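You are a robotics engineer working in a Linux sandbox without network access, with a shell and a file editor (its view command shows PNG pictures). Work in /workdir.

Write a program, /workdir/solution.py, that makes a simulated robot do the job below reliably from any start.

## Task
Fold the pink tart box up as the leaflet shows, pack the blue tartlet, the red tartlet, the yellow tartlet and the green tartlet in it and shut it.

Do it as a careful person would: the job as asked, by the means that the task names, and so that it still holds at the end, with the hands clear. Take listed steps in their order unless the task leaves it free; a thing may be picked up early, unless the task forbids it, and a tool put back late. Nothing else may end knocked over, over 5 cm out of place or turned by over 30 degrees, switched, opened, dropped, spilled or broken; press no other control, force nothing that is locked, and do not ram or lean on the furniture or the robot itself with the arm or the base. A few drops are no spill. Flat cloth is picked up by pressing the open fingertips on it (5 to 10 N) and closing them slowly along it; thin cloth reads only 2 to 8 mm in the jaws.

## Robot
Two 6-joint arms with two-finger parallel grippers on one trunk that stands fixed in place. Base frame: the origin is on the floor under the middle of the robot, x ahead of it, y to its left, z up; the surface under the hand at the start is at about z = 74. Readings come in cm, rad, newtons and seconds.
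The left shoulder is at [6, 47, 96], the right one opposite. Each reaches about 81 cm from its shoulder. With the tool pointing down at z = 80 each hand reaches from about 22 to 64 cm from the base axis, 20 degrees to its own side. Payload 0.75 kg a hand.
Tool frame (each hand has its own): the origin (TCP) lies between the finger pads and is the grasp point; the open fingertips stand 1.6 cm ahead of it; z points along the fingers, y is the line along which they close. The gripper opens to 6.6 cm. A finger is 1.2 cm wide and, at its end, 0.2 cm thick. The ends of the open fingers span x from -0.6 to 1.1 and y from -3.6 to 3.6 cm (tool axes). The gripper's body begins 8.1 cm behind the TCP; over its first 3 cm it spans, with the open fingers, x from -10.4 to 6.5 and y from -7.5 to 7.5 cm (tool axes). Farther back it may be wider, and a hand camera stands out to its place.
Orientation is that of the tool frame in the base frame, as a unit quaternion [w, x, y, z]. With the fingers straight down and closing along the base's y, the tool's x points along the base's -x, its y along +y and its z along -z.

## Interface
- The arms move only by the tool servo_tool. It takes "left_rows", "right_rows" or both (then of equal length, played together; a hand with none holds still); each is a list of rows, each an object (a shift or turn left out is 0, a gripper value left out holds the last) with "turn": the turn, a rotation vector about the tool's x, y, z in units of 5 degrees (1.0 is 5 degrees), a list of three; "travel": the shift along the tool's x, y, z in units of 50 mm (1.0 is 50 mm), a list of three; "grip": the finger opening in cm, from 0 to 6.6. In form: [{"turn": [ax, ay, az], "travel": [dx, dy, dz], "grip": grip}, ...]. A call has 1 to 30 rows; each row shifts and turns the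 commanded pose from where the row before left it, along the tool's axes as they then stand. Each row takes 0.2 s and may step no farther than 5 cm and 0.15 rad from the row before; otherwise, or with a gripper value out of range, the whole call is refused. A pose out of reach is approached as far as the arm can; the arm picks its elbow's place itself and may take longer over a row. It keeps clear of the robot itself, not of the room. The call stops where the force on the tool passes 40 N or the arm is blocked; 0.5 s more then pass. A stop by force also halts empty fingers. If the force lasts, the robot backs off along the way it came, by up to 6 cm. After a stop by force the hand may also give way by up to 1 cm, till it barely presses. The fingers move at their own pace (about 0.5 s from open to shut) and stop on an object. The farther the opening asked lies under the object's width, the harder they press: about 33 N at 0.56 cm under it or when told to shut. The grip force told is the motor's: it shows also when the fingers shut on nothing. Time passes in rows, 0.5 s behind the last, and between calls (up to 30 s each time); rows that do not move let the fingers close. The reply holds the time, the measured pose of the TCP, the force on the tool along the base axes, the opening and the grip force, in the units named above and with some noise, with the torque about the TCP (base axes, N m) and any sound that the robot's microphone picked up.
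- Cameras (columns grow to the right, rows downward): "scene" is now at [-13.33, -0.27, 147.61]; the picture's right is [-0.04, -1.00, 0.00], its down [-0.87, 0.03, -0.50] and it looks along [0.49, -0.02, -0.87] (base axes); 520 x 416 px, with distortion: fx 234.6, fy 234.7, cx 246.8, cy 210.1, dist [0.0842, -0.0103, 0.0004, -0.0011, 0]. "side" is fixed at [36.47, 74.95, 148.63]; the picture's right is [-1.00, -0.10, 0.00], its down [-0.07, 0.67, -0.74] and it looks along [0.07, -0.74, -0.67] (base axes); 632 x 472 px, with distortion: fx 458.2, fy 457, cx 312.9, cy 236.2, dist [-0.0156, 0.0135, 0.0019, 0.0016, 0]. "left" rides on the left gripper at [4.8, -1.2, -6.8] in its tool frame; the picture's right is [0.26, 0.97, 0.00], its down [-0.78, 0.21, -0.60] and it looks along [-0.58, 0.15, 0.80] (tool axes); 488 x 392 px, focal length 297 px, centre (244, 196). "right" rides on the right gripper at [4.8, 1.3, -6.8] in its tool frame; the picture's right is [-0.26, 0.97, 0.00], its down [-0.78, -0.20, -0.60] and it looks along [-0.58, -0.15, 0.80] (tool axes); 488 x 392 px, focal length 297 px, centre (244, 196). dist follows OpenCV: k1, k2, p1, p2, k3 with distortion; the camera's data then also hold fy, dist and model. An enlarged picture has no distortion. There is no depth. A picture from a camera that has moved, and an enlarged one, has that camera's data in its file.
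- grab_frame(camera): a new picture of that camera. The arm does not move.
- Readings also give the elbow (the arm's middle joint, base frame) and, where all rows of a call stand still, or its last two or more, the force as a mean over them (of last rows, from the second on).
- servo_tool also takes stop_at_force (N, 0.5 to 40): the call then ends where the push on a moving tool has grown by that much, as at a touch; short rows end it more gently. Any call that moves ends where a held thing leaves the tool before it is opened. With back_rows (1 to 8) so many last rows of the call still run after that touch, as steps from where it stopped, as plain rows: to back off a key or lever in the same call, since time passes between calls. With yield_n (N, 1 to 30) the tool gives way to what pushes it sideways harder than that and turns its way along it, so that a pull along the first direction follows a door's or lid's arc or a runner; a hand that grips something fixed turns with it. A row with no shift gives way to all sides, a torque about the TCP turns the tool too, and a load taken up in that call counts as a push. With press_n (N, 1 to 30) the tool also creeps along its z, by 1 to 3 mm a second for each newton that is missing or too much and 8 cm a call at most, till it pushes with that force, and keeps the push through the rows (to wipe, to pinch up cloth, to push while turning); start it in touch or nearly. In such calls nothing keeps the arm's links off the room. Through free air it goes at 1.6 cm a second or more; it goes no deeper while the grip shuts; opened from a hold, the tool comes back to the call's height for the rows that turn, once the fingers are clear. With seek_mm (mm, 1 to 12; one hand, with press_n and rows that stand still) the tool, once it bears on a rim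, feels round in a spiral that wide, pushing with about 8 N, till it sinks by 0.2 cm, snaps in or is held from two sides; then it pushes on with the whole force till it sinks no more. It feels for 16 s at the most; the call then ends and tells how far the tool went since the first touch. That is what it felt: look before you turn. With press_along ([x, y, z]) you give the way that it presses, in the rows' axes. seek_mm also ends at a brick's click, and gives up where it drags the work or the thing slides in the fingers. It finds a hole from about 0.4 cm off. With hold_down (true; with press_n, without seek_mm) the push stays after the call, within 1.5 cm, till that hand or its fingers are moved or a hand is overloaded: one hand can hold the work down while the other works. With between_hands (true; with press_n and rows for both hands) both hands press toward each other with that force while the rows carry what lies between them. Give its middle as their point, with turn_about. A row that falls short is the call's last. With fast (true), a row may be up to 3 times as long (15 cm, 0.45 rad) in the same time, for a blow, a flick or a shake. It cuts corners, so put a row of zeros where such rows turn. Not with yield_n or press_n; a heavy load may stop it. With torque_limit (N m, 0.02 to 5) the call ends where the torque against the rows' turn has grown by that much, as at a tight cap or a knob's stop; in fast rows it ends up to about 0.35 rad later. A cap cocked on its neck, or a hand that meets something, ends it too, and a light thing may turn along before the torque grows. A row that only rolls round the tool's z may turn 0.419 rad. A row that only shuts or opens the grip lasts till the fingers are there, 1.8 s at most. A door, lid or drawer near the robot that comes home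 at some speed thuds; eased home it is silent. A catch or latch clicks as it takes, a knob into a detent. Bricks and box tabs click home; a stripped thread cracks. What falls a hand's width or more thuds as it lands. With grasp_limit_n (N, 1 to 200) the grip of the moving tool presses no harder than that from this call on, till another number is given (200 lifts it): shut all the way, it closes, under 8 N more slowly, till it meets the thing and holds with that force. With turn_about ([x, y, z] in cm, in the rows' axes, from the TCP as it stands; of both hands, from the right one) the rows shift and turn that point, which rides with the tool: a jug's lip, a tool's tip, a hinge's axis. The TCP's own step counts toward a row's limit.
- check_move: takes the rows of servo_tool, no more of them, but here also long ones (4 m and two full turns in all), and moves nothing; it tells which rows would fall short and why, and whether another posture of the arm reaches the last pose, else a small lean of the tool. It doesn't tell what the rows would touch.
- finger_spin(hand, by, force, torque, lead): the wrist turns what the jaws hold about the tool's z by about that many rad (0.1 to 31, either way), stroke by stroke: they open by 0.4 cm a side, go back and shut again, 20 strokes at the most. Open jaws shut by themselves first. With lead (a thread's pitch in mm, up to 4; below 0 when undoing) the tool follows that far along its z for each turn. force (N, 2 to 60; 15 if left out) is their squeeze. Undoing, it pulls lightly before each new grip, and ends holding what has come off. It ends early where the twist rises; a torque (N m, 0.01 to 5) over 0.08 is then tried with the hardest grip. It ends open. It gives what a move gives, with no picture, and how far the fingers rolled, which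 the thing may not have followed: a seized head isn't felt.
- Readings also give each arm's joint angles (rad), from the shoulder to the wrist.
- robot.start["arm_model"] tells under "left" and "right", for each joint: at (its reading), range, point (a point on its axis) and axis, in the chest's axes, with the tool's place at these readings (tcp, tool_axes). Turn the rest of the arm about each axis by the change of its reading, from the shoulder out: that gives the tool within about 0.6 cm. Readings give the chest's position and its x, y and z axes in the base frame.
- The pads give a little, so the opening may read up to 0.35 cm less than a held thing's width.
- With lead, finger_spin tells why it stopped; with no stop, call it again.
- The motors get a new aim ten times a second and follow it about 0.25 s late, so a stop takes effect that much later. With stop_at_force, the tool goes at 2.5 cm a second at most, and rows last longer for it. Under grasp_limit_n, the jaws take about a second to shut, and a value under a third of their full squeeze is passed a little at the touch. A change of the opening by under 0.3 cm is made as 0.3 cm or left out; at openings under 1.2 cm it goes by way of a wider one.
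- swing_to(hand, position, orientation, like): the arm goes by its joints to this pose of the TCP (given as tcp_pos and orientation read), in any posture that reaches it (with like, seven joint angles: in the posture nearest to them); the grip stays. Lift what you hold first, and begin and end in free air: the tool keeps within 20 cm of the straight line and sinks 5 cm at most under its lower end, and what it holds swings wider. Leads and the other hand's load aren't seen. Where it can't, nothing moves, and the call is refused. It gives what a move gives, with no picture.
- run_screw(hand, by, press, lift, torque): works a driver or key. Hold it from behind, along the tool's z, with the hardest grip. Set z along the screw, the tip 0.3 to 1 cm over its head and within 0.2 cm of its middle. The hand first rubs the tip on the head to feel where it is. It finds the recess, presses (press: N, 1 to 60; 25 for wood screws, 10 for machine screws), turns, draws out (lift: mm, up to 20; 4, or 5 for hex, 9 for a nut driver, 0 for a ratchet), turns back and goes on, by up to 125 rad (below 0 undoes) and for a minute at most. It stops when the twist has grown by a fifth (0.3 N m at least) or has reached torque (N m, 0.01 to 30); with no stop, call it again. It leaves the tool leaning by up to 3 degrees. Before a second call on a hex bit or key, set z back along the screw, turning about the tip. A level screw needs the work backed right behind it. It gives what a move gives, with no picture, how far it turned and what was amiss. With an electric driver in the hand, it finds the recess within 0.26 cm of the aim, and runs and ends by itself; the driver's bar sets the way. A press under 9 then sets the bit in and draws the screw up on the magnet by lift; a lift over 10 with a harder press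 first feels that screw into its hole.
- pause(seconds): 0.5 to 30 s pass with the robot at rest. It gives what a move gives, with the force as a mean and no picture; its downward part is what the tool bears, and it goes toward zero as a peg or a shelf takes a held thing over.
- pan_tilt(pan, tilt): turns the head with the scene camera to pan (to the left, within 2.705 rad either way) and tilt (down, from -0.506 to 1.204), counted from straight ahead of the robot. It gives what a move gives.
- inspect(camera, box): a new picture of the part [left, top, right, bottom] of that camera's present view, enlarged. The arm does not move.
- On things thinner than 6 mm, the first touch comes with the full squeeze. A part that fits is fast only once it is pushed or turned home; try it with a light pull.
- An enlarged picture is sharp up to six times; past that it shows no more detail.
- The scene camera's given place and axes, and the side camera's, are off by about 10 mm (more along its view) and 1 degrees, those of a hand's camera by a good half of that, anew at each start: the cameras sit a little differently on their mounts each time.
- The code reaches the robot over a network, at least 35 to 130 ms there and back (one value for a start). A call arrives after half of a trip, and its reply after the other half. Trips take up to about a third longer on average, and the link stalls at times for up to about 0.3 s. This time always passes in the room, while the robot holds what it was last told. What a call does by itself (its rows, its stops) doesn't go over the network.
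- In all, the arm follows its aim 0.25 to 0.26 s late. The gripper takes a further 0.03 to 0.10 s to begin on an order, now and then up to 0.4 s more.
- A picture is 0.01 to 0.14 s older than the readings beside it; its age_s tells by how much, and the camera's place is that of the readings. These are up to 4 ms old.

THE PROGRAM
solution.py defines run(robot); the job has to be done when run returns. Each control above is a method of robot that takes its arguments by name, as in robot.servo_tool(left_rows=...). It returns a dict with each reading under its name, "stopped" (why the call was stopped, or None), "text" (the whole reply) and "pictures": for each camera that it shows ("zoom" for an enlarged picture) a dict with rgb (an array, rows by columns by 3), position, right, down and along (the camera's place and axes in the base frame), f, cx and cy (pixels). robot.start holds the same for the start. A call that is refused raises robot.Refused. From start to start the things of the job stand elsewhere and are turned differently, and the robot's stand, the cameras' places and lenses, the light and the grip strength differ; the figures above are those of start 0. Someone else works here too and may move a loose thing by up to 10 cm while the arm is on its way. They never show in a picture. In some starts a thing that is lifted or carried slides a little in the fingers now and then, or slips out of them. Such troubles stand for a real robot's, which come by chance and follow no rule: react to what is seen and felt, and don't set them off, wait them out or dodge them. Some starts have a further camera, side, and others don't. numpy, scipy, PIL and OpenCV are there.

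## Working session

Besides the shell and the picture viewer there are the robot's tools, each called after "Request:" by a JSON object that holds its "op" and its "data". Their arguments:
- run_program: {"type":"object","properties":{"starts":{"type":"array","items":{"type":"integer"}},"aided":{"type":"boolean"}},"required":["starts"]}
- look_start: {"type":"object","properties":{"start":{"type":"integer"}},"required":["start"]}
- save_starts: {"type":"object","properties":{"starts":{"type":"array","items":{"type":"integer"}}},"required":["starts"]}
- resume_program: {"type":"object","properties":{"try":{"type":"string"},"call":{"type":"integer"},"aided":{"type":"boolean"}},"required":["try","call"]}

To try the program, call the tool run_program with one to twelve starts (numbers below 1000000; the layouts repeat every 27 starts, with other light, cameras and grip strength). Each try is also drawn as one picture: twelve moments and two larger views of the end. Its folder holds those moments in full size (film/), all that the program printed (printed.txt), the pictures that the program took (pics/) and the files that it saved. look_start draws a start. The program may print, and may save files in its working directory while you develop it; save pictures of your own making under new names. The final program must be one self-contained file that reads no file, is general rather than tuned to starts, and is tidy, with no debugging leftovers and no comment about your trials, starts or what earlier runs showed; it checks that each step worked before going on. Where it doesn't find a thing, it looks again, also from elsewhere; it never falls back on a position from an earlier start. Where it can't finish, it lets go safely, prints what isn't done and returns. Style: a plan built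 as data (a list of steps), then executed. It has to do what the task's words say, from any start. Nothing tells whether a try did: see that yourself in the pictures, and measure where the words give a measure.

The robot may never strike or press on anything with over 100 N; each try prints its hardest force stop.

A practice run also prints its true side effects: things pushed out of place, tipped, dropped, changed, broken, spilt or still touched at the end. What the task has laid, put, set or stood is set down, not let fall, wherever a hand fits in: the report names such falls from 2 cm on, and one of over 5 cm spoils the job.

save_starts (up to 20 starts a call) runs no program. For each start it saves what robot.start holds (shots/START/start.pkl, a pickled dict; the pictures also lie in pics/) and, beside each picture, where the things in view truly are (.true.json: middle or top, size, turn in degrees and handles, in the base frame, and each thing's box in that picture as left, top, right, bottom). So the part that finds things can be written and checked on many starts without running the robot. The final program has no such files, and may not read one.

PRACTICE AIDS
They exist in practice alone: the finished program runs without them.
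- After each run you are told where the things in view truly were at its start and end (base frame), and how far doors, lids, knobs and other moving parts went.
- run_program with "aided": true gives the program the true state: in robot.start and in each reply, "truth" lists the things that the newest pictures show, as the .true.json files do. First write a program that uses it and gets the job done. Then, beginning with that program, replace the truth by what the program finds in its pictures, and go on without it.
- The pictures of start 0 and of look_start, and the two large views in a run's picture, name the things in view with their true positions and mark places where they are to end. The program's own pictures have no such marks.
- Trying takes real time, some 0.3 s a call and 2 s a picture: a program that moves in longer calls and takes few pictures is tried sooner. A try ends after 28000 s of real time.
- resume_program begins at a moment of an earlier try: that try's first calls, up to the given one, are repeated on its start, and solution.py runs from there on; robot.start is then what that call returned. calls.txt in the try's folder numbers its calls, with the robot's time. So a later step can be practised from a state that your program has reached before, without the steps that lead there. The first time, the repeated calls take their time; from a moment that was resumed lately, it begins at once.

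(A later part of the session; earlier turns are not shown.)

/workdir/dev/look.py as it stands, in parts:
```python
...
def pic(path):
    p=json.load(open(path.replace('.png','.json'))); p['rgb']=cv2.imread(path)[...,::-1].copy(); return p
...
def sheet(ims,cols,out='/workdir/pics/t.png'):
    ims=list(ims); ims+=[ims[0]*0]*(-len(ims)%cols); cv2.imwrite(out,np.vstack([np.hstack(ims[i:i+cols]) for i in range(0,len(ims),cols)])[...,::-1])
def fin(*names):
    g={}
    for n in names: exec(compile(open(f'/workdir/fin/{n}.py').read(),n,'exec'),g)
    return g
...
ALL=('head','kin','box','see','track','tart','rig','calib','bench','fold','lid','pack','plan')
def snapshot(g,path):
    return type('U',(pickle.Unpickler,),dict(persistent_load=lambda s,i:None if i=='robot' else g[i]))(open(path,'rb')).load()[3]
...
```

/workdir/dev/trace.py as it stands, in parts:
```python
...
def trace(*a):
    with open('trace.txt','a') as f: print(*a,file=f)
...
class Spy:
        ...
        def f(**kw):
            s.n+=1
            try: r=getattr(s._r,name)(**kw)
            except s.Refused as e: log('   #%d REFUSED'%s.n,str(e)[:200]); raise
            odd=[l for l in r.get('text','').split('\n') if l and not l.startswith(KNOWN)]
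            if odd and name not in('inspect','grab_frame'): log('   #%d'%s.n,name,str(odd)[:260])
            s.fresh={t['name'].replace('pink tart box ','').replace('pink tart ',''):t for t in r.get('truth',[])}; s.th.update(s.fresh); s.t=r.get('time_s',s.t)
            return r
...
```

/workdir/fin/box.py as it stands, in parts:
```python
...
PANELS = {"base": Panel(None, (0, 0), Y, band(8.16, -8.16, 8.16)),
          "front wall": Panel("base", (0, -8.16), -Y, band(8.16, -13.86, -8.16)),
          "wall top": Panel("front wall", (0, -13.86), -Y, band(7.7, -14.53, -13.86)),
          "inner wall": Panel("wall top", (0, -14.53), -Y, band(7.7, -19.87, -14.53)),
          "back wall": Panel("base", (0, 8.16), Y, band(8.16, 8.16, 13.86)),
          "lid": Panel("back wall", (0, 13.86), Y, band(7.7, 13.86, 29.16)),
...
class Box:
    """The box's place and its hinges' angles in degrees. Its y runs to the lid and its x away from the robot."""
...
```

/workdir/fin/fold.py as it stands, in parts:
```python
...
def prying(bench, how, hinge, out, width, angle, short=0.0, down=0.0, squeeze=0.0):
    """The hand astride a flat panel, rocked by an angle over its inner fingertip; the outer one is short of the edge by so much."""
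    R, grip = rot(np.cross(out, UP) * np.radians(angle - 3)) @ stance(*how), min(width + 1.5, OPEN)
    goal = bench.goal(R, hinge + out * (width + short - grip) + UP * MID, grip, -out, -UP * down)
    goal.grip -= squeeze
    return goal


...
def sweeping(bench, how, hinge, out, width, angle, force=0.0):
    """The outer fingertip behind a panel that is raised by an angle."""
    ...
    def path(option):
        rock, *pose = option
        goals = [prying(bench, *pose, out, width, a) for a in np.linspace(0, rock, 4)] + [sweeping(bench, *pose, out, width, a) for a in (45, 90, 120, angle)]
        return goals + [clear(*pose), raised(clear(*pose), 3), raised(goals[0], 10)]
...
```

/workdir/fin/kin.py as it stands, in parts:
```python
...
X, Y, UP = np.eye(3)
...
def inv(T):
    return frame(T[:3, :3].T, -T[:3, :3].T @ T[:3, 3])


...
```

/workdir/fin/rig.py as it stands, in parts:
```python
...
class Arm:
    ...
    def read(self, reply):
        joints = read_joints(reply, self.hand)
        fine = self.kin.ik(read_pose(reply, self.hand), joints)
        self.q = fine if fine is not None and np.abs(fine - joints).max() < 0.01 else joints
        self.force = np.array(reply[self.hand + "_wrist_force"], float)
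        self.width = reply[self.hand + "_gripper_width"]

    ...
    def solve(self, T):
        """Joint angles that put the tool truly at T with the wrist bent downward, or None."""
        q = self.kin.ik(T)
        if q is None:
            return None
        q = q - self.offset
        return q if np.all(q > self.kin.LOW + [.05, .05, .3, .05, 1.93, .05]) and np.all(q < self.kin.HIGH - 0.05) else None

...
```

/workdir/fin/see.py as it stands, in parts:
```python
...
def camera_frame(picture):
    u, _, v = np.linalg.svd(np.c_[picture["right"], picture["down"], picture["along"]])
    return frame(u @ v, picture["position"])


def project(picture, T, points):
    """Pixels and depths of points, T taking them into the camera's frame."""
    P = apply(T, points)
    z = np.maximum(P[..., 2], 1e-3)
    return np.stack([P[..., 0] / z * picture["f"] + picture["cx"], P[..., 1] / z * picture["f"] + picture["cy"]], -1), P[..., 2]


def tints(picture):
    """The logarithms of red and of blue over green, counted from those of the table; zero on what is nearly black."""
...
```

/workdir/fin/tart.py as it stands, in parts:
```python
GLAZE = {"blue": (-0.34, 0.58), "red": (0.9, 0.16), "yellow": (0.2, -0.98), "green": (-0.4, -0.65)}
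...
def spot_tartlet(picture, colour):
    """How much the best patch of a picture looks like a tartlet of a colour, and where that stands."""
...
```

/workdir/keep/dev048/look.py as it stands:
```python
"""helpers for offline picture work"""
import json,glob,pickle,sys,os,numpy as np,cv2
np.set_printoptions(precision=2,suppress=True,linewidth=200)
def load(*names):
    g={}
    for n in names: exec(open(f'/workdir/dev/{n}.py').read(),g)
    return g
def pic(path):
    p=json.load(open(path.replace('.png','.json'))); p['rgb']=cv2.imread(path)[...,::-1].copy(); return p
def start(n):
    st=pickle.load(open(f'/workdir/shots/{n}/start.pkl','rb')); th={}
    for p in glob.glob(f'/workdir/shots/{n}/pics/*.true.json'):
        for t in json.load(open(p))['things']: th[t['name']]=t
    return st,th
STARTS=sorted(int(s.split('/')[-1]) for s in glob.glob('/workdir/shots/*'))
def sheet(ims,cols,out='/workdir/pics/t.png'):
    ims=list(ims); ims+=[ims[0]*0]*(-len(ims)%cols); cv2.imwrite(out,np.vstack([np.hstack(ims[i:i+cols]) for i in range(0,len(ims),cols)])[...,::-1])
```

```bash
cd /workdir; ls runs/055_start7/pics/*.png | sort -t/ -k4 -n | tail -26 | head -9; python3 - <<'E'
import glob,cv2,numpy as np
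fs=sorted(glob.glob('/workdir/runs/055_start7/pics/*.png'),key=lambda f:int(f.split('/')[-1].split('_')[0]))[-24:-16]
print([f.split('/')[-1] for f in fs])
ims=[cv2.resize(cv2.imread(f),(600,480)) for f in [fs[0],fs[2],fs[4],fs[6]]]
cv2.imwrite('/workdir/pics/t.png',np.vstack([np.hstack(ims[:2]),np.hstack(ims[2:])]))
E
```

```text
runs/055_start7/pics/586_left.png
runs/055_start7/pics/589_left.png
runs/055_start7/pics/598_zoom.png
runs/055_start7/pics/599_zoom.png
runs/055_start7/pics/602_left.png
runs/055_start7/pics/605_right.png
runs/055_start7/pics/608_left.png
runs/055_start7/pics/611_right.png
runs/055_start7/pics/614_left.png
['598_zoom.png', '599_zoom.png', '602_left.png', '605_right.png', '608_left.png', '611_right.png', '614_left.png', '617_right.png']
```

View /workdir/pics/t.png

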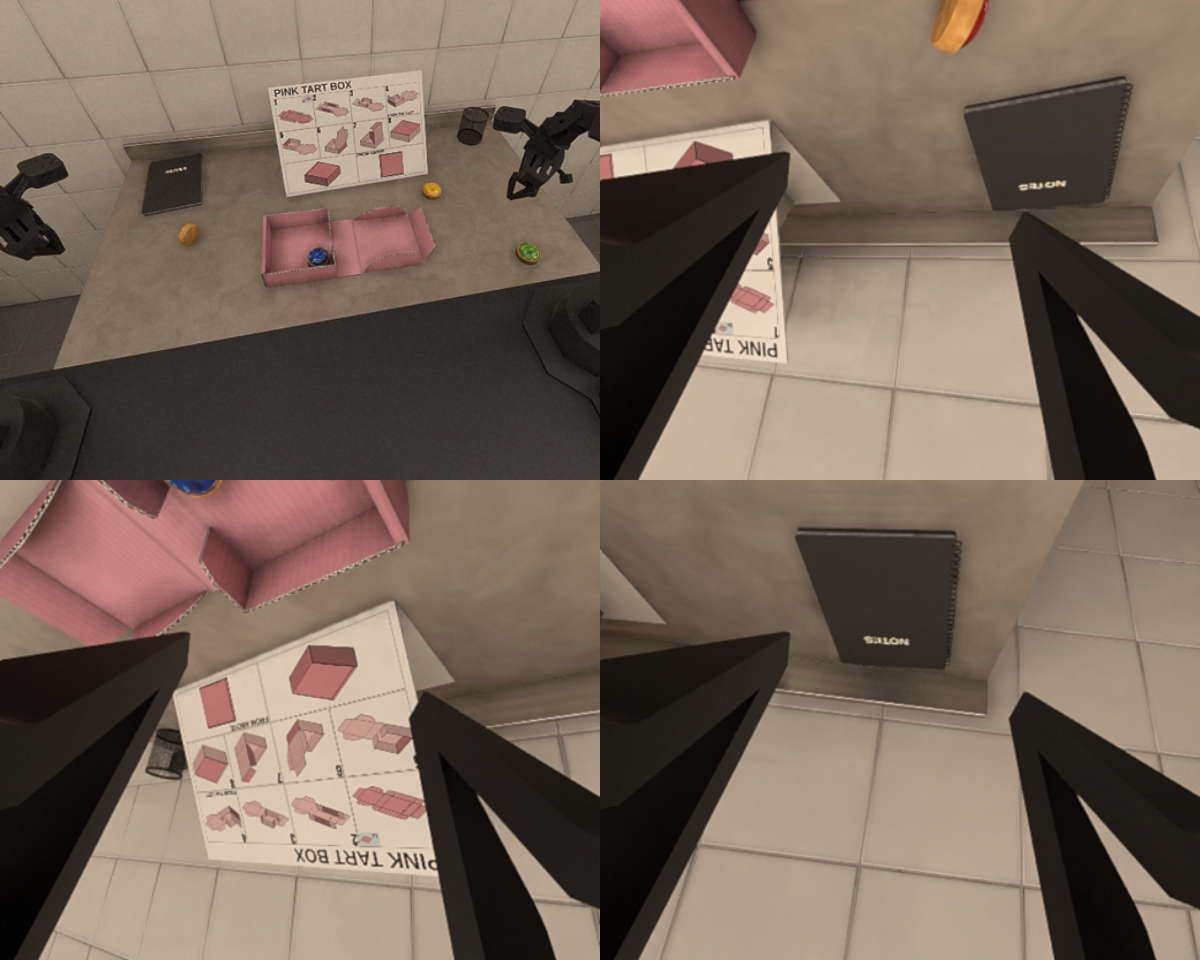

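```bash
cd /workdir; cat > dev/prystat.py <<'E'
import re,glob,sys,collections
rows=[]
for d in sorted(sum((glob.glob(f'runs/{r}_*') for r in sys.argv[1:]),[])):
    L=open(d+'/trace.txt').read().split('\n'); ang={}; how=''; cur=[]
    for l in L:
        if 'choose' in l: how=l.split('choose')[1].split(') [')[0].replace('array','').replace(' ','')[:40]
        if '|' in l:
            for k,v in re.findall(r'(\w+)=(-?\d+)(?= |$)',l.split('|')[1]): ang[k]=int(v)
        m=re.match(r'#(\d+) pry:(\d+)\S* +([LR]) (\S+) e(\S+) g(\S+) P(\d+) F(\d+)',l)
        if m and int(m[7])>=10:
            x,y,z=map(float,m[4].split(','))
            k='iw' if y<-12 else ('fw' if x>0 else 'nw') if 18<y<28 else 'flap' if y>28 else 'fs' if x>0 else 'ns'
            cur.append((m[1],k,m[5],float(m[6]),ang.get(k,0)+(ang.get('wt',0) if k=='iw' else 0),m[8]))
        elif cur and 'pry' in l:
            rows.append((cur[0][1],d[5:],cur[0][0],how,cur)); cur=[]
by=collections.defaultdict(list)
for r in rows: by[r[0]].append(r)
for k,rs in by.items():
    ok=[r for r in rs if r[4][-1][4]>20 and len(r[4])>=4]
    print(k,len(ok),'/',len(rs),'ok widths',min(r[4][-1][3] for r in ok),max(r[4][-1][3] for r in ok),'angles',min(r[4][-1][4] for r in ok),max(r[4][-1][4] for r in ok),collections.Counter(r[3] for r in ok).most_common(3))
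    for r in rs:
        if r not in ok or (k=='fw' and '-v' in sys.argv): print('   ' if r in ok else ' X ',r[1],r[2],r[3][:14],r[4][0][2],' '.join('%.2f/%d'%(c[3],c[4]) for c in r[4]),r[4][-1][2])
E
python3 dev/prystat.py 052 055 -v
```

```text
fs 22 / 27 ok widths 4.82 6.23 angles 30 46 [('(32,(0,-12,-90),([8.16,-3.5,0.14])', 15), ('(32,(0,-20,-90),([8.16,-3.5,0.14])', 6), ('(32,(0,-30,-90),([8.16,-3.5,0.14])', 1)]
 X  052_start10 117 (32,(0,-12,-90 0.2,-0.2,-0.1 6.60/0 6.09/3 5.92/10 3.61/8 -0.8,-0.8,-0.8
 X  052_start9 91 (32,(0,-12,-90 0.4,-0.3,-0.2 6.51/0 6.33/4 6.25/11 3.59/11 -0.6,-0.9,-0.8
 X  055_start11 124 (32,(0,-12,-90 0.2,-0.2,0.2 6.60/0 6.52/4 6.48/11 4.01/7 -1.1,-0.8,-0.5
 X  055_start16 123 (32,(0,-12,-90 0.2,-0.3,0.0 6.59/0 6.44/3 6.19/11 4.32/8 -0.9,-0.9,-0.5
 X  055_start2 152 (32,(0,-12,-90 0.2,-0.3,0.0 6.60/0 6.40/3 6.36/10 3.76/7 -1.2,-1.0,-0.6
ns 20 / 20 ok widths 5.58 6.16 angles 32 36 [('(32,(0,-12,-90),([-8.16,-3.5,0.14])', 20)]
iw 21 / 21 ok widths 5.84 6.29 angles 32 43 [('(0,0,0', 21)]
fw 18 / 30 ok widths 4.0 5.69 angles 32 51 [('(32,(0,30,90),([7.7,23.5,0.14])', 16), ('(32,(0,25,90),([7.7,23.5,0.14])', 1), ('(32,(0,5,90),([7.7,23.5,0.14])', 1)]
    052_start1 322 (32,(0,30,90), 0.4,0.1,-0.0 6.24/0 6.22/5 5.82/13 5.38/37 0.3,0.8,-0.2
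 X  052_start10 389 (32,(0,30,90), 0.3,0.2,0.1 6.36/0 5.98/4 5.76/12 3.41/8 -0.4,0.7,-0.6
    052_start10 403 (32,(0,30,90), 0.4,0.3,0.1 6.29/8 4.60/12 4.60/20 4.58/40 0.5,1.2,-0.3
    052_start12 319 (32,(0,30,90), 0.2,0.1,0.0 6.44/0 5.06/4 5.04/12 4.81/32 0.1,1.2,-0.3
    052_start3 406 (32,(0,30,90), 0.3,0.2,0.1 6.37/0 6.25/5 6.19/14 5.57/39 0.1,0.6,-0.0
    052_start4 331 (32,(0,30,90), 0.4,0.1,0.2 6.36/0 6.16/5 6.10/14 5.07/36 0.5,0.7,-0.0
 X  052_start5 344 (32,(0,25,90), 0.4,0.1,0.1 6.35/0 5.74/5 5.74/12 3.34/3 -0.7,0.6,-0.6
    052_start5 357 (32,(0,25,90), 0.3,0.1,0.1 6.35/3 6.04/8 5.85/16 5.28/38 0.0,0.8,-0.1
    052_start8 306 (32,(0,30,90), 0.3,0.1,0.1 6.43/0 6.34/5 6.27/14 4.93/34 0.2,1.1,-0.1
    052_start8 317 (32,(0,30,90), 0.2,-0.0,0.1 6.37/15 6.09/20 5.95/29 4.56/51 0.3,1.0,-0.1
    055_start11 358 (32,(0,30,90), -0.1,0.5,0.2 6.41/0 6.40/4 6.06/13 5.50/37 -0.3,1.2,0.0
    055_start13 351 (32,(0,30,90), 0.2,0.2,0.1 6.40/0 6.32/4 6.28/13 5.69/39 -0.0,0.7,0.0
    055_start14 329 (32,(0,30,90), 0.3,0.1,0.3 6.34/0 6.19/5 6.15/13 5.63/38 0.1,0.6,0.1
    055_start15 396 (32,(0,30,90), 0.2,0.1,0.1 6.30/0 4.00/6 4.00/12 4.00/33 0.5,1.0,-0.1
    055_start16 390 (32,(0,30,90), 0.2,-0.0,0.0 6.48/0 6.44/5 6.08/14 5.65/40 0.1,0.3,-0.1
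 X  055_start17 338 (32,(0,5,90),( 0.3,0.1,-0.0 6.44/0 6.32/5 6.24/13 4.95/12 -0.2,0.2,-0.3
    055_start17 351 (32,(0,5,90),( 0.2,0.0,-0.0 6.32/12 6.04/17 5.77/25 4.76/49 0.1,0.6,-0.2
 X  055_start18 334 (32,(0,30,90), 0.4,0.0,0.1 6.28/0 6.07/4 5.91/12 3.52/4 -0.5,0.3,-0.6
 X  055_start2 413 (32,(0,30,90), 0.1,0.2,-0.1 6.47/0 6.36/5 6.29/13 3.56/0 -0.6,0.4,-0.8
 X  055_start2 427 (32,(0,30,90), 0.1,0.1,-0.1 6.45/0 6.34/5 6.27/13 3.28/0 -0.6,0.4,-0.8
 X  055_start2 439 (32,(0,30,90), 0.2,0.1,-0.1 6.38/0 6.31/5 6.27/14 3.23/0 -0.6,0.6,-0.8
 X  055_start2 482 (32,(0,30,90), 0.2,0.3,-0.1 6.29/1 6.14/5 6.09/14 3.34/1 -0.6,0.4,-0.8
 X  055_start2 496 (32,(0,30,90), 0.2,0.3,-0.1 6.38/1 6.29/5 6.23/14 3.28/6 -0.8,0.6,-0.8
    055_start2 509 (32,(0,30,90), 0.1,0.2,-0.1 6.36/6 6.27/10 6.20/20 4.58/36 0.2,1.3,-0.5
 X  055_start20 419 (32,(0,30,90), 0.1,0.4,-0.1 6.50/0 6.44/5 6.38/13 4.58/12 -0.6,1.7,-0.5
    055_start20 433 (32,(0,30,90), 0.0,0.2,-0.1 6.47/12 6.38/17 6.29/26 4.58/44 0.1,1.5,-0.5
 X  055_start6 454 (32,(0,30,90), 0.2,0.3,-0.1 6.22/1 6.20/5 6.00/13 3.53/4 -0.7,0.4,-0.8
    055_start6 485 (32,(0,30,90), 0.3,0.2,-0.1 6.21/4 5.96/8 5.72/17 5.10/38 0.3,0.8,-0.3
 X  055_start7 362 (32,(0,30,90), 0.2,0.1,0.0 6.37/0 5.94/5 5.86/12 3.43/2 -0.7,0.6,-0.7
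    055_start7 376 (32,(0,30,90), 0.2,0.2,0.0 6.47/2 6.32/7 6.25/14 5.46/37 -0.0,1.1,-0.2
nw 19 / 21 ok widths 4.79 5.91 angles 36 60 [('(32,(0,30,90),([-7.7,23.5,0.14])', 13), ('(32,(0,25,90),([-7.7,23.5,0.14])', 4), ('(32,(0,25,90),([-7.7,25.,0.14])', 2)]
 X  052_start4 355 (32,(0,30,90), -0.6,0.1,0.1 6.44/0 -0.6,0.1,0.1
 X  055_start6 510 (32,(0,25,90), -0.7,0.0,-0.1 6.39/0 5.88/3 5.55/11 3.37/1 -0.2,0.4,-0.7
flap 18 / 19 ok widths 4.97 5.77 angles 35 42 [('(32,(10,0,0),([3.,29.16,0.14])', 13), ('(32,(0,0,0),([3.,29.16,0.14])', 5)]
 X  052_start5 434 (32,(10,0,0),( 0.2,0.8,0.2 6.35/0 5.78/3 5.74/12 3.34/5 0.3,-0.4,-0.5
```

```bash
cd /workdir; cat >> dev/prystat.py <<'E'
import numpy as np
np.set_printoptions(precision=2,suppress=True,linewidth=200)
for k,rs in by.items():
  for name,sel in (('ok',lambda r:r[4][-1][4]>20),('bad',lambda r:r[4][-1][4]<=20)):
    e=np.array([[[*map(float,c[2].split(',')),c[3],float(c[5])] for c in r[4][:4]] for r in rs if len(r[4])>=4 and sel(r)])
    if len(e): print(k,name,len(e),' | '.join(str(v) for v in e.mean(0)),'sd',e[:,3,:2].std(0))
E
python3 dev/prystat.py 052 055 | grep -E "^(fs|ns|iw|fw|nw|flap) (ok|bad)"
python3 - <<'E'
import sys; sys.path.insert(0,'/workdir/dev')
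from look import *
g=fin(*ALL); globals().update({k:v for k,v in g.items() if not k.startswith('__')})
b=snapshot(g,'/workdir/runs/055_start14/s13.pkl'); 
p=PANELS['far wing']
for y in (-2,-5,-8,-11):
  b.box=Box(39.8,y,0.026,b.box.angle)
  for lean in (0,5,12,20,30,-10):
    how=(0,lean,90); qs=[b.arm['left'].solve(prying(b,how,p.root+Y*23.5,p.out,p.width,a).at) for a in (0,16,32)]
    sw=[b.arm['left'].solve(sweeping(b,how,p.root+Y*23.5,p.out,p.width,a).at) for a in (45,)]
    print(y,lean,[None if q is None else np.degrees(q[2:]).round() for q in qs+sw])
E
```

```text
fs ok 22 [ 0.26 -0.22 -0.    6.59 18.55] | [ 0.19 -0.48 -0.09  6.11 20.68] | [ 0.1  -0.6  -0.12  6.   20.64] | [-0.04 -0.87 -0.18  5.69 16.95] sd [0.19 0.21]
fs bad 5 [ 0.24 -0.26 -0.02  6.58 19.4 ] | [ 0.18 -0.48 -0.12  6.36 21.2 ] | [ 0.02 -0.68 -0.12  6.24 18.4 ] | [-0.92 -0.88 -0.64  3.86  6.6 ] sd [0.21 0.07]
ns ok 20 [-0.62 -0.02 -0.02  6.57 20.65] | [-0.48 -0.04 -0.07  6.04 19.55] | [-0.46 -0.04 -0.1   6.01 20.8 ] | [-0.44  0.04 -0.14  5.83 26.4 ] sd [0.12 0.14]
iw ok 21 [ 0.08 -0.6   0.01  6.57 23.43] | [ 0.09 -0.46 -0.02  6.22 22.71] | [ 0.09 -0.43 -0.03  6.18 23.33] | [ 0.1  -0.4  -0.09  6.06 28.76] sd [0.13 0.09]
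fw ok 18 [ 0.23  0.15  0.06  6.37 13.78] | [ 0.26  0.28  0.01  5.95 14.67] | [ 0.23  0.35 -0.02  5.81 15.89] | [ 0.17  0.92 -0.16  5.06 13.83] sd [0.2 0.3]
fw bad 12 [ 0.23  0.18 -0.03  6.37 12.83] | [ 0.2   0.27 -0.08  6.18 14.42] | [ 0.14  0.36 -0.12  6.09 14.92] | [-0.58  0.57 -0.67  3.62  6.92] sd [0.15 0.37]
nw ok 19 [-0.56  0.02 -0.03  6.37 28.58] | [-0.38  0.04 -0.1   5.92 20.47] | [-0.41  0.04 -0.12  5.85 21.58] | [-0.34  0.04 -0.16  5.58 25.32] sd [0.13 0.13]
nw bad 1 [-0.7   0.   -0.1   6.39 17.  ] | [-0.5   0.1  -0.2   5.88 13.  ] | [-0.6   0.1  -0.2   5.55 19.  ] | [-0.2   0.4  -0.7   3.37  7.  ] sd [0. 0.]
flap ok 18 [ 0.11  0.61  0.11  6.38 23.94] | [ 0.14  0.4   0.04  5.77 22.44] | [ 0.12  0.38  0.02  5.71 22.44] | [ 0.16  0.32 -0.07  5.47 27.  ] sd [0.17 0.14]
flap bad 1 [ 0.2   0.8   0.2   6.35 27.  ] | [ 0.3   0.5   0.1   5.78 26.  ] | [ 0.3   0.4   0.1   5.74 27.  ] | [ 0.3  -0.4  -0.5   3.34 15.  ] sd [0. 0.]
-2 0 [array([ 78.,   0.,  59., 121.]), array([ 94., -14.,  39., 135.]), None, array([ 85.,  -2.,  55., 124.])]
-2 5 [array([ 81.,   6.,  56., 116.]), array([ 96.,  -7.,  34., 128.]), None, array([ 88.,   4.,  51., 118.])]
-2 12 [array([ 84.,  14.,  51., 108.]), array([ 99.,   6.,  29., 114.]), array([112., -50.,   9., 169.]), array([ 92.,  13.,  46., 109.])]
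-2 20 [array([88., 26., 48., 97.]), array([103.,  29.,  25.,  90.]), None, array([95., 26., 43., 96.])]
-2 30 [array([92., 42., 46., 81.]), array([106.,  58.,  28.,  58.]), array([117., 116.,  18.,  -4.]), array([99., 44., 42., 78.])]
-2 -10 [array([ 71.,  -9.,  68., 128.]), array([ 87., -23.,  50., 144.]), None, array([ 79., -11.,  64., 132.])]
-5 0 [array([ 72.,   0.,  62., 124.]), array([ 88., -14.,  42., 138.]), array([101., -47.,  29., 172.]), array([ 80.,  -2.,  57., 127.])]
-5 5 [array([ 76.,   5.,  58., 120.]), array([ 91.,  -8.,  37., 132.]), array([104., -47.,  22., 171.]), array([ 83.,   4.,  53., 122.])]
-5 12 [array([ 80.,  14.,  53., 112.]), array([ 95.,   4.,  31., 119.]), array([108., -46.,  13., 168.]), array([ 87.,  12.,  48., 114.])]
-5 20 [array([ 85.,  25.,  48., 101.]), array([99., 25., 26., 97.]), None, array([ 92.,  25.,  43., 101.])]
-5 30 [array([89., 41., 46., 85.]), array([103.,  55.,  27.,  65.]), array([114., 117.,  16.,  -2.]), array([96., 43., 41., 82.])]
-5 -10 [array([ 65.,  -8.,  72., 130.]), array([ 81., -22.,  54., 146.]), None, array([ 73., -10.,  67., 134.])]
-8 0 [array([ 66.,   0.,  65., 127.]), array([ 83., -14.,  46., 140.]), array([ 95., -44.,  33., 171.]), array([ 74.,  -2.,  60., 129.])]
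-8 5 [array([ 70.,   5.,  61., 123.]), array([ 86.,  -9.,  40., 135.]), array([ 99., -44.,  26., 170.]), array([ 78.,   3.,  56., 125.])]
-8 12 [array([ 75.,  13.,  55., 116.]), array([ 90.,   2.,  33., 124.]), array([103., -42.,  16., 167.]), array([ 82.,  12.,  50., 118.])]
-8 20 [array([ 80.,  24.,  49., 105.]), array([ 95.,  20.,  27., 104.]), None, array([ 87.,  24.,  44., 106.])]
-8 30 [array([85., 40., 46., 89.]), array([99., 52., 26., 72.]), array([110., 117.,  13.,   2.]), array([92., 42., 41., 87.])]
-8 -10 [array([ 56.,  -8.,  76., 132.]), array([ 75., -21.,  58., 147.]), array([ 88., -43.,  47., 171.]), array([ 66.,  -9.,  71., 135.])]
-11 0 [array([ 58.,   1.,  69., 129.]), array([ 76., -14.,  49., 142.]), array([ 89., -41.,  36., 169.]), array([ 67.,  -2.,  64., 132.])]
-11 5 [array([ 63.,   5.,  64., 126.]), array([ 80.,  -9.,  43., 137.]), array([ 93., -41.,  29., 169.]), array([ 71.,   3.,  59., 128.])]
-11 12 [array([ 69.,  12.,  57., 120.]), array([ 85.,   0.,  36., 128.]), array([ 97., -39.,  19., 166.]), array([ 76.,  11.,  52., 121.])]
-11 20 [array([ 75.,  23.,  51., 110.]), array([ 90.,  17.,  29., 111.]), array([102., -28.,   8., 153.]), array([ 82.,  22.,  46., 110.])]
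-11 30 [array([81., 39., 46., 94.]), array([95., 47., 25., 79.]), array([106., 112.,  10.,   9.]), array([88., 40., 41., 92.])]
-11 -10 [array([ 46.,  -7.,  82., 134.]), array([ 67., -20.,  62., 147.]), array([ 81., -41.,  51., 170.]), array([ 57.,  -9.,  76., 137.])]
```

```bash
cd /workdir
python3 - <<'E'
import sys; sys.path.insert(0,'/workdir/dev')
from look import *
g=fin(*ALL); globals().update({k:v for k,v in g.items() if not k.startswith('__')})
ims=[]
def show(p,uv,h):
    t=tints(p); u,v=int(uv[0]),int(uv[1]); s=np.s_[max(v-h,0):v+h,max(u-h,0):u+h]
    rgb=p['rgb'][s]; a=np.clip((t[s][...,0]+.6)/1.6*255,0,255); b=np.clip((t[s][...,1]+1.2)/1.9*255,0,255)
    ims.append(np.vstack([cv2.resize(x.astype('u1'),(150,150),interpolation=cv2.INTER_NEAREST) for x in (rgb,np.dstack([a]*3),np.dstack([b]*3))]))
    m=t[s][...,1]<-.2; tt=t[s][m]; print(np.percentile(tt,[10,30,50,70,90],axis=0).T.round(2).tolist())
show(pic('/workdir/runs/055_start7/pics/602_left.png'),(295,25),30)
p=pic('/workdir/runs/055_start7/pics/598_zoom.png'); k=p['rgb'].shape[1]/600; print(p['rgb'].shape,p['f'])
for uv in ((189,234),(431,190),(528,253),(318,257)): show(p,np.array(uv)*k,int(16*k))
for r in ('055_start13','055_start18','055_start2'):
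    b=snapshot(g,f'/workdir/runs/{r}/s16.pkl'); n=[int(l.split()[0]) for l in open(f'/workdir/runs/{r}/calls.txt') if 'inspect' in l][0]
    fs=sorted(glob.glob(f'/workdir/runs/{r}/pics/*_zoom.png'),key=lambda f:int(f.split('/')[-1].split('_')[0])); p=pic(fs[0]); p['frame']=camera_frame(p)
    sc,foot=spot_tartlet(p,'yellow'); show(p,project(p,inv(p['frame']),foot+UP*1.5)[0],int(16*k))
sheet(ims,8)
E
```

```text
[[0.21, 0.24, 0.25, 0.26, 0.28], [-0.51, -0.49, -0.48, -0.45, -0.35]]
(417, 520, 3) 315.6
[[0.18, 0.22, 0.25, 0.27, 0.29], [-0.52, -0.49, -0.46, -0.38, -0.26]]
[[0.15, 0.18, 0.2, 0.22, 0.25], [-1.04, -0.74, -0.58, -0.43, -0.28]]
[[-0.38, -0.29, -0.14, 0.03, 0.19], [-0.75, -0.56, -0.5, -0.43, -0.29]]Traceback (most recent call last):
  File "<stdin>", line 12, in <module>
  File "<stdin>", line 9, in show
    return _quantile_unchecked(
        a, q, axis, out, overwrite_input, method, keepdims, weights)
    return _ureduce(a,
                    func=_quantile_ureduce_func,
    ...<5 lines>...
                    overwrite_input=overwrite_input,
                    method=method)
    r = func(a, **kwargs)
    result = _quantile(arr,
                       quantiles=q,
    ...<2 lines>...
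                       out=out,
                       weights=wgt)
    slices_having_nans = np.isnan(arr[-1, ...])
                                  ~~~^^^^^^^^^
IndexError: index -1 is out of bounds for axis 0 with size 0
```

View /workdir/pics/t.png

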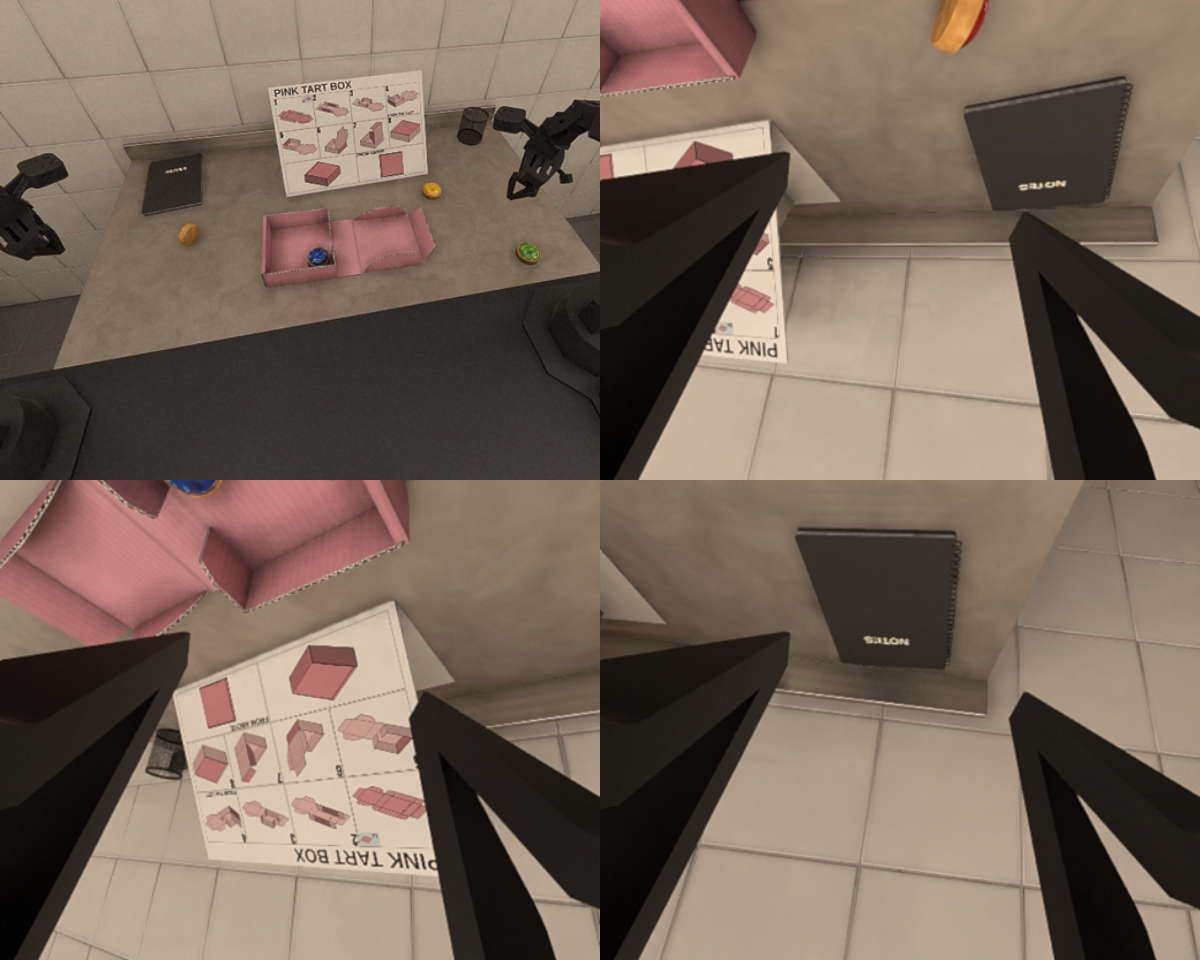

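```bash
cd /workdir; python3 - <<'E'
import sys; sys.path.insert(0,'/workdir/dev')
from look import *
g=fin(*ALL); globals().update({k:v for k,v in g.items() if not k.startswith('__')})
ims=[]
def show(p,uv,h):
    t=tints(p); u,v=int(uv[0]),int(uv[1]); s=np.s_[max(v-h,0):v+h,max(u-h,0):u+h]
    rgb=p['rgb'][s]; a=np.clip((t[s][...,0]+.6)/1.6*255,0,255); b=np.clip((t[s][...,1]+1.2)/1.9*255,0,255)
    ims.append(np.vstack([cv2.resize(x.astype('u1'),(150,150),interpolation=cv2.INTER_AREA) for x in (rgb,np.dstack([a]*3),np.dstack([b]*3))]))
for r in ('055_start14','055_start18'):
    fs=sorted(glob.glob(f'/workdir/runs/{r}/pics/*_left.png')+glob.glob(f'/workdir/runs/{r}/pics/*_right.png'),key=lambda f:int(f.split('/')[-1].split('_')[0]))
    done=set()
    for f in fs[::-1]:
        p=pic(f); p['frame']=camera_frame(p)
        if p['frame'][2,3]>90: continue
        sc,c,foot=max((*spot_tartlet(p,c)[:1],c,spot_tartlet(p,c)[1]) for c in GLAZE if c not in done) if len(done)<4 else (0,0,0)
        if sc>.4: done.add(c); show(p,project(p,inv(p['frame']),foot+UP*1.5)[0],100)
sheet(ims,8)
E
```

```text
(no output)
```

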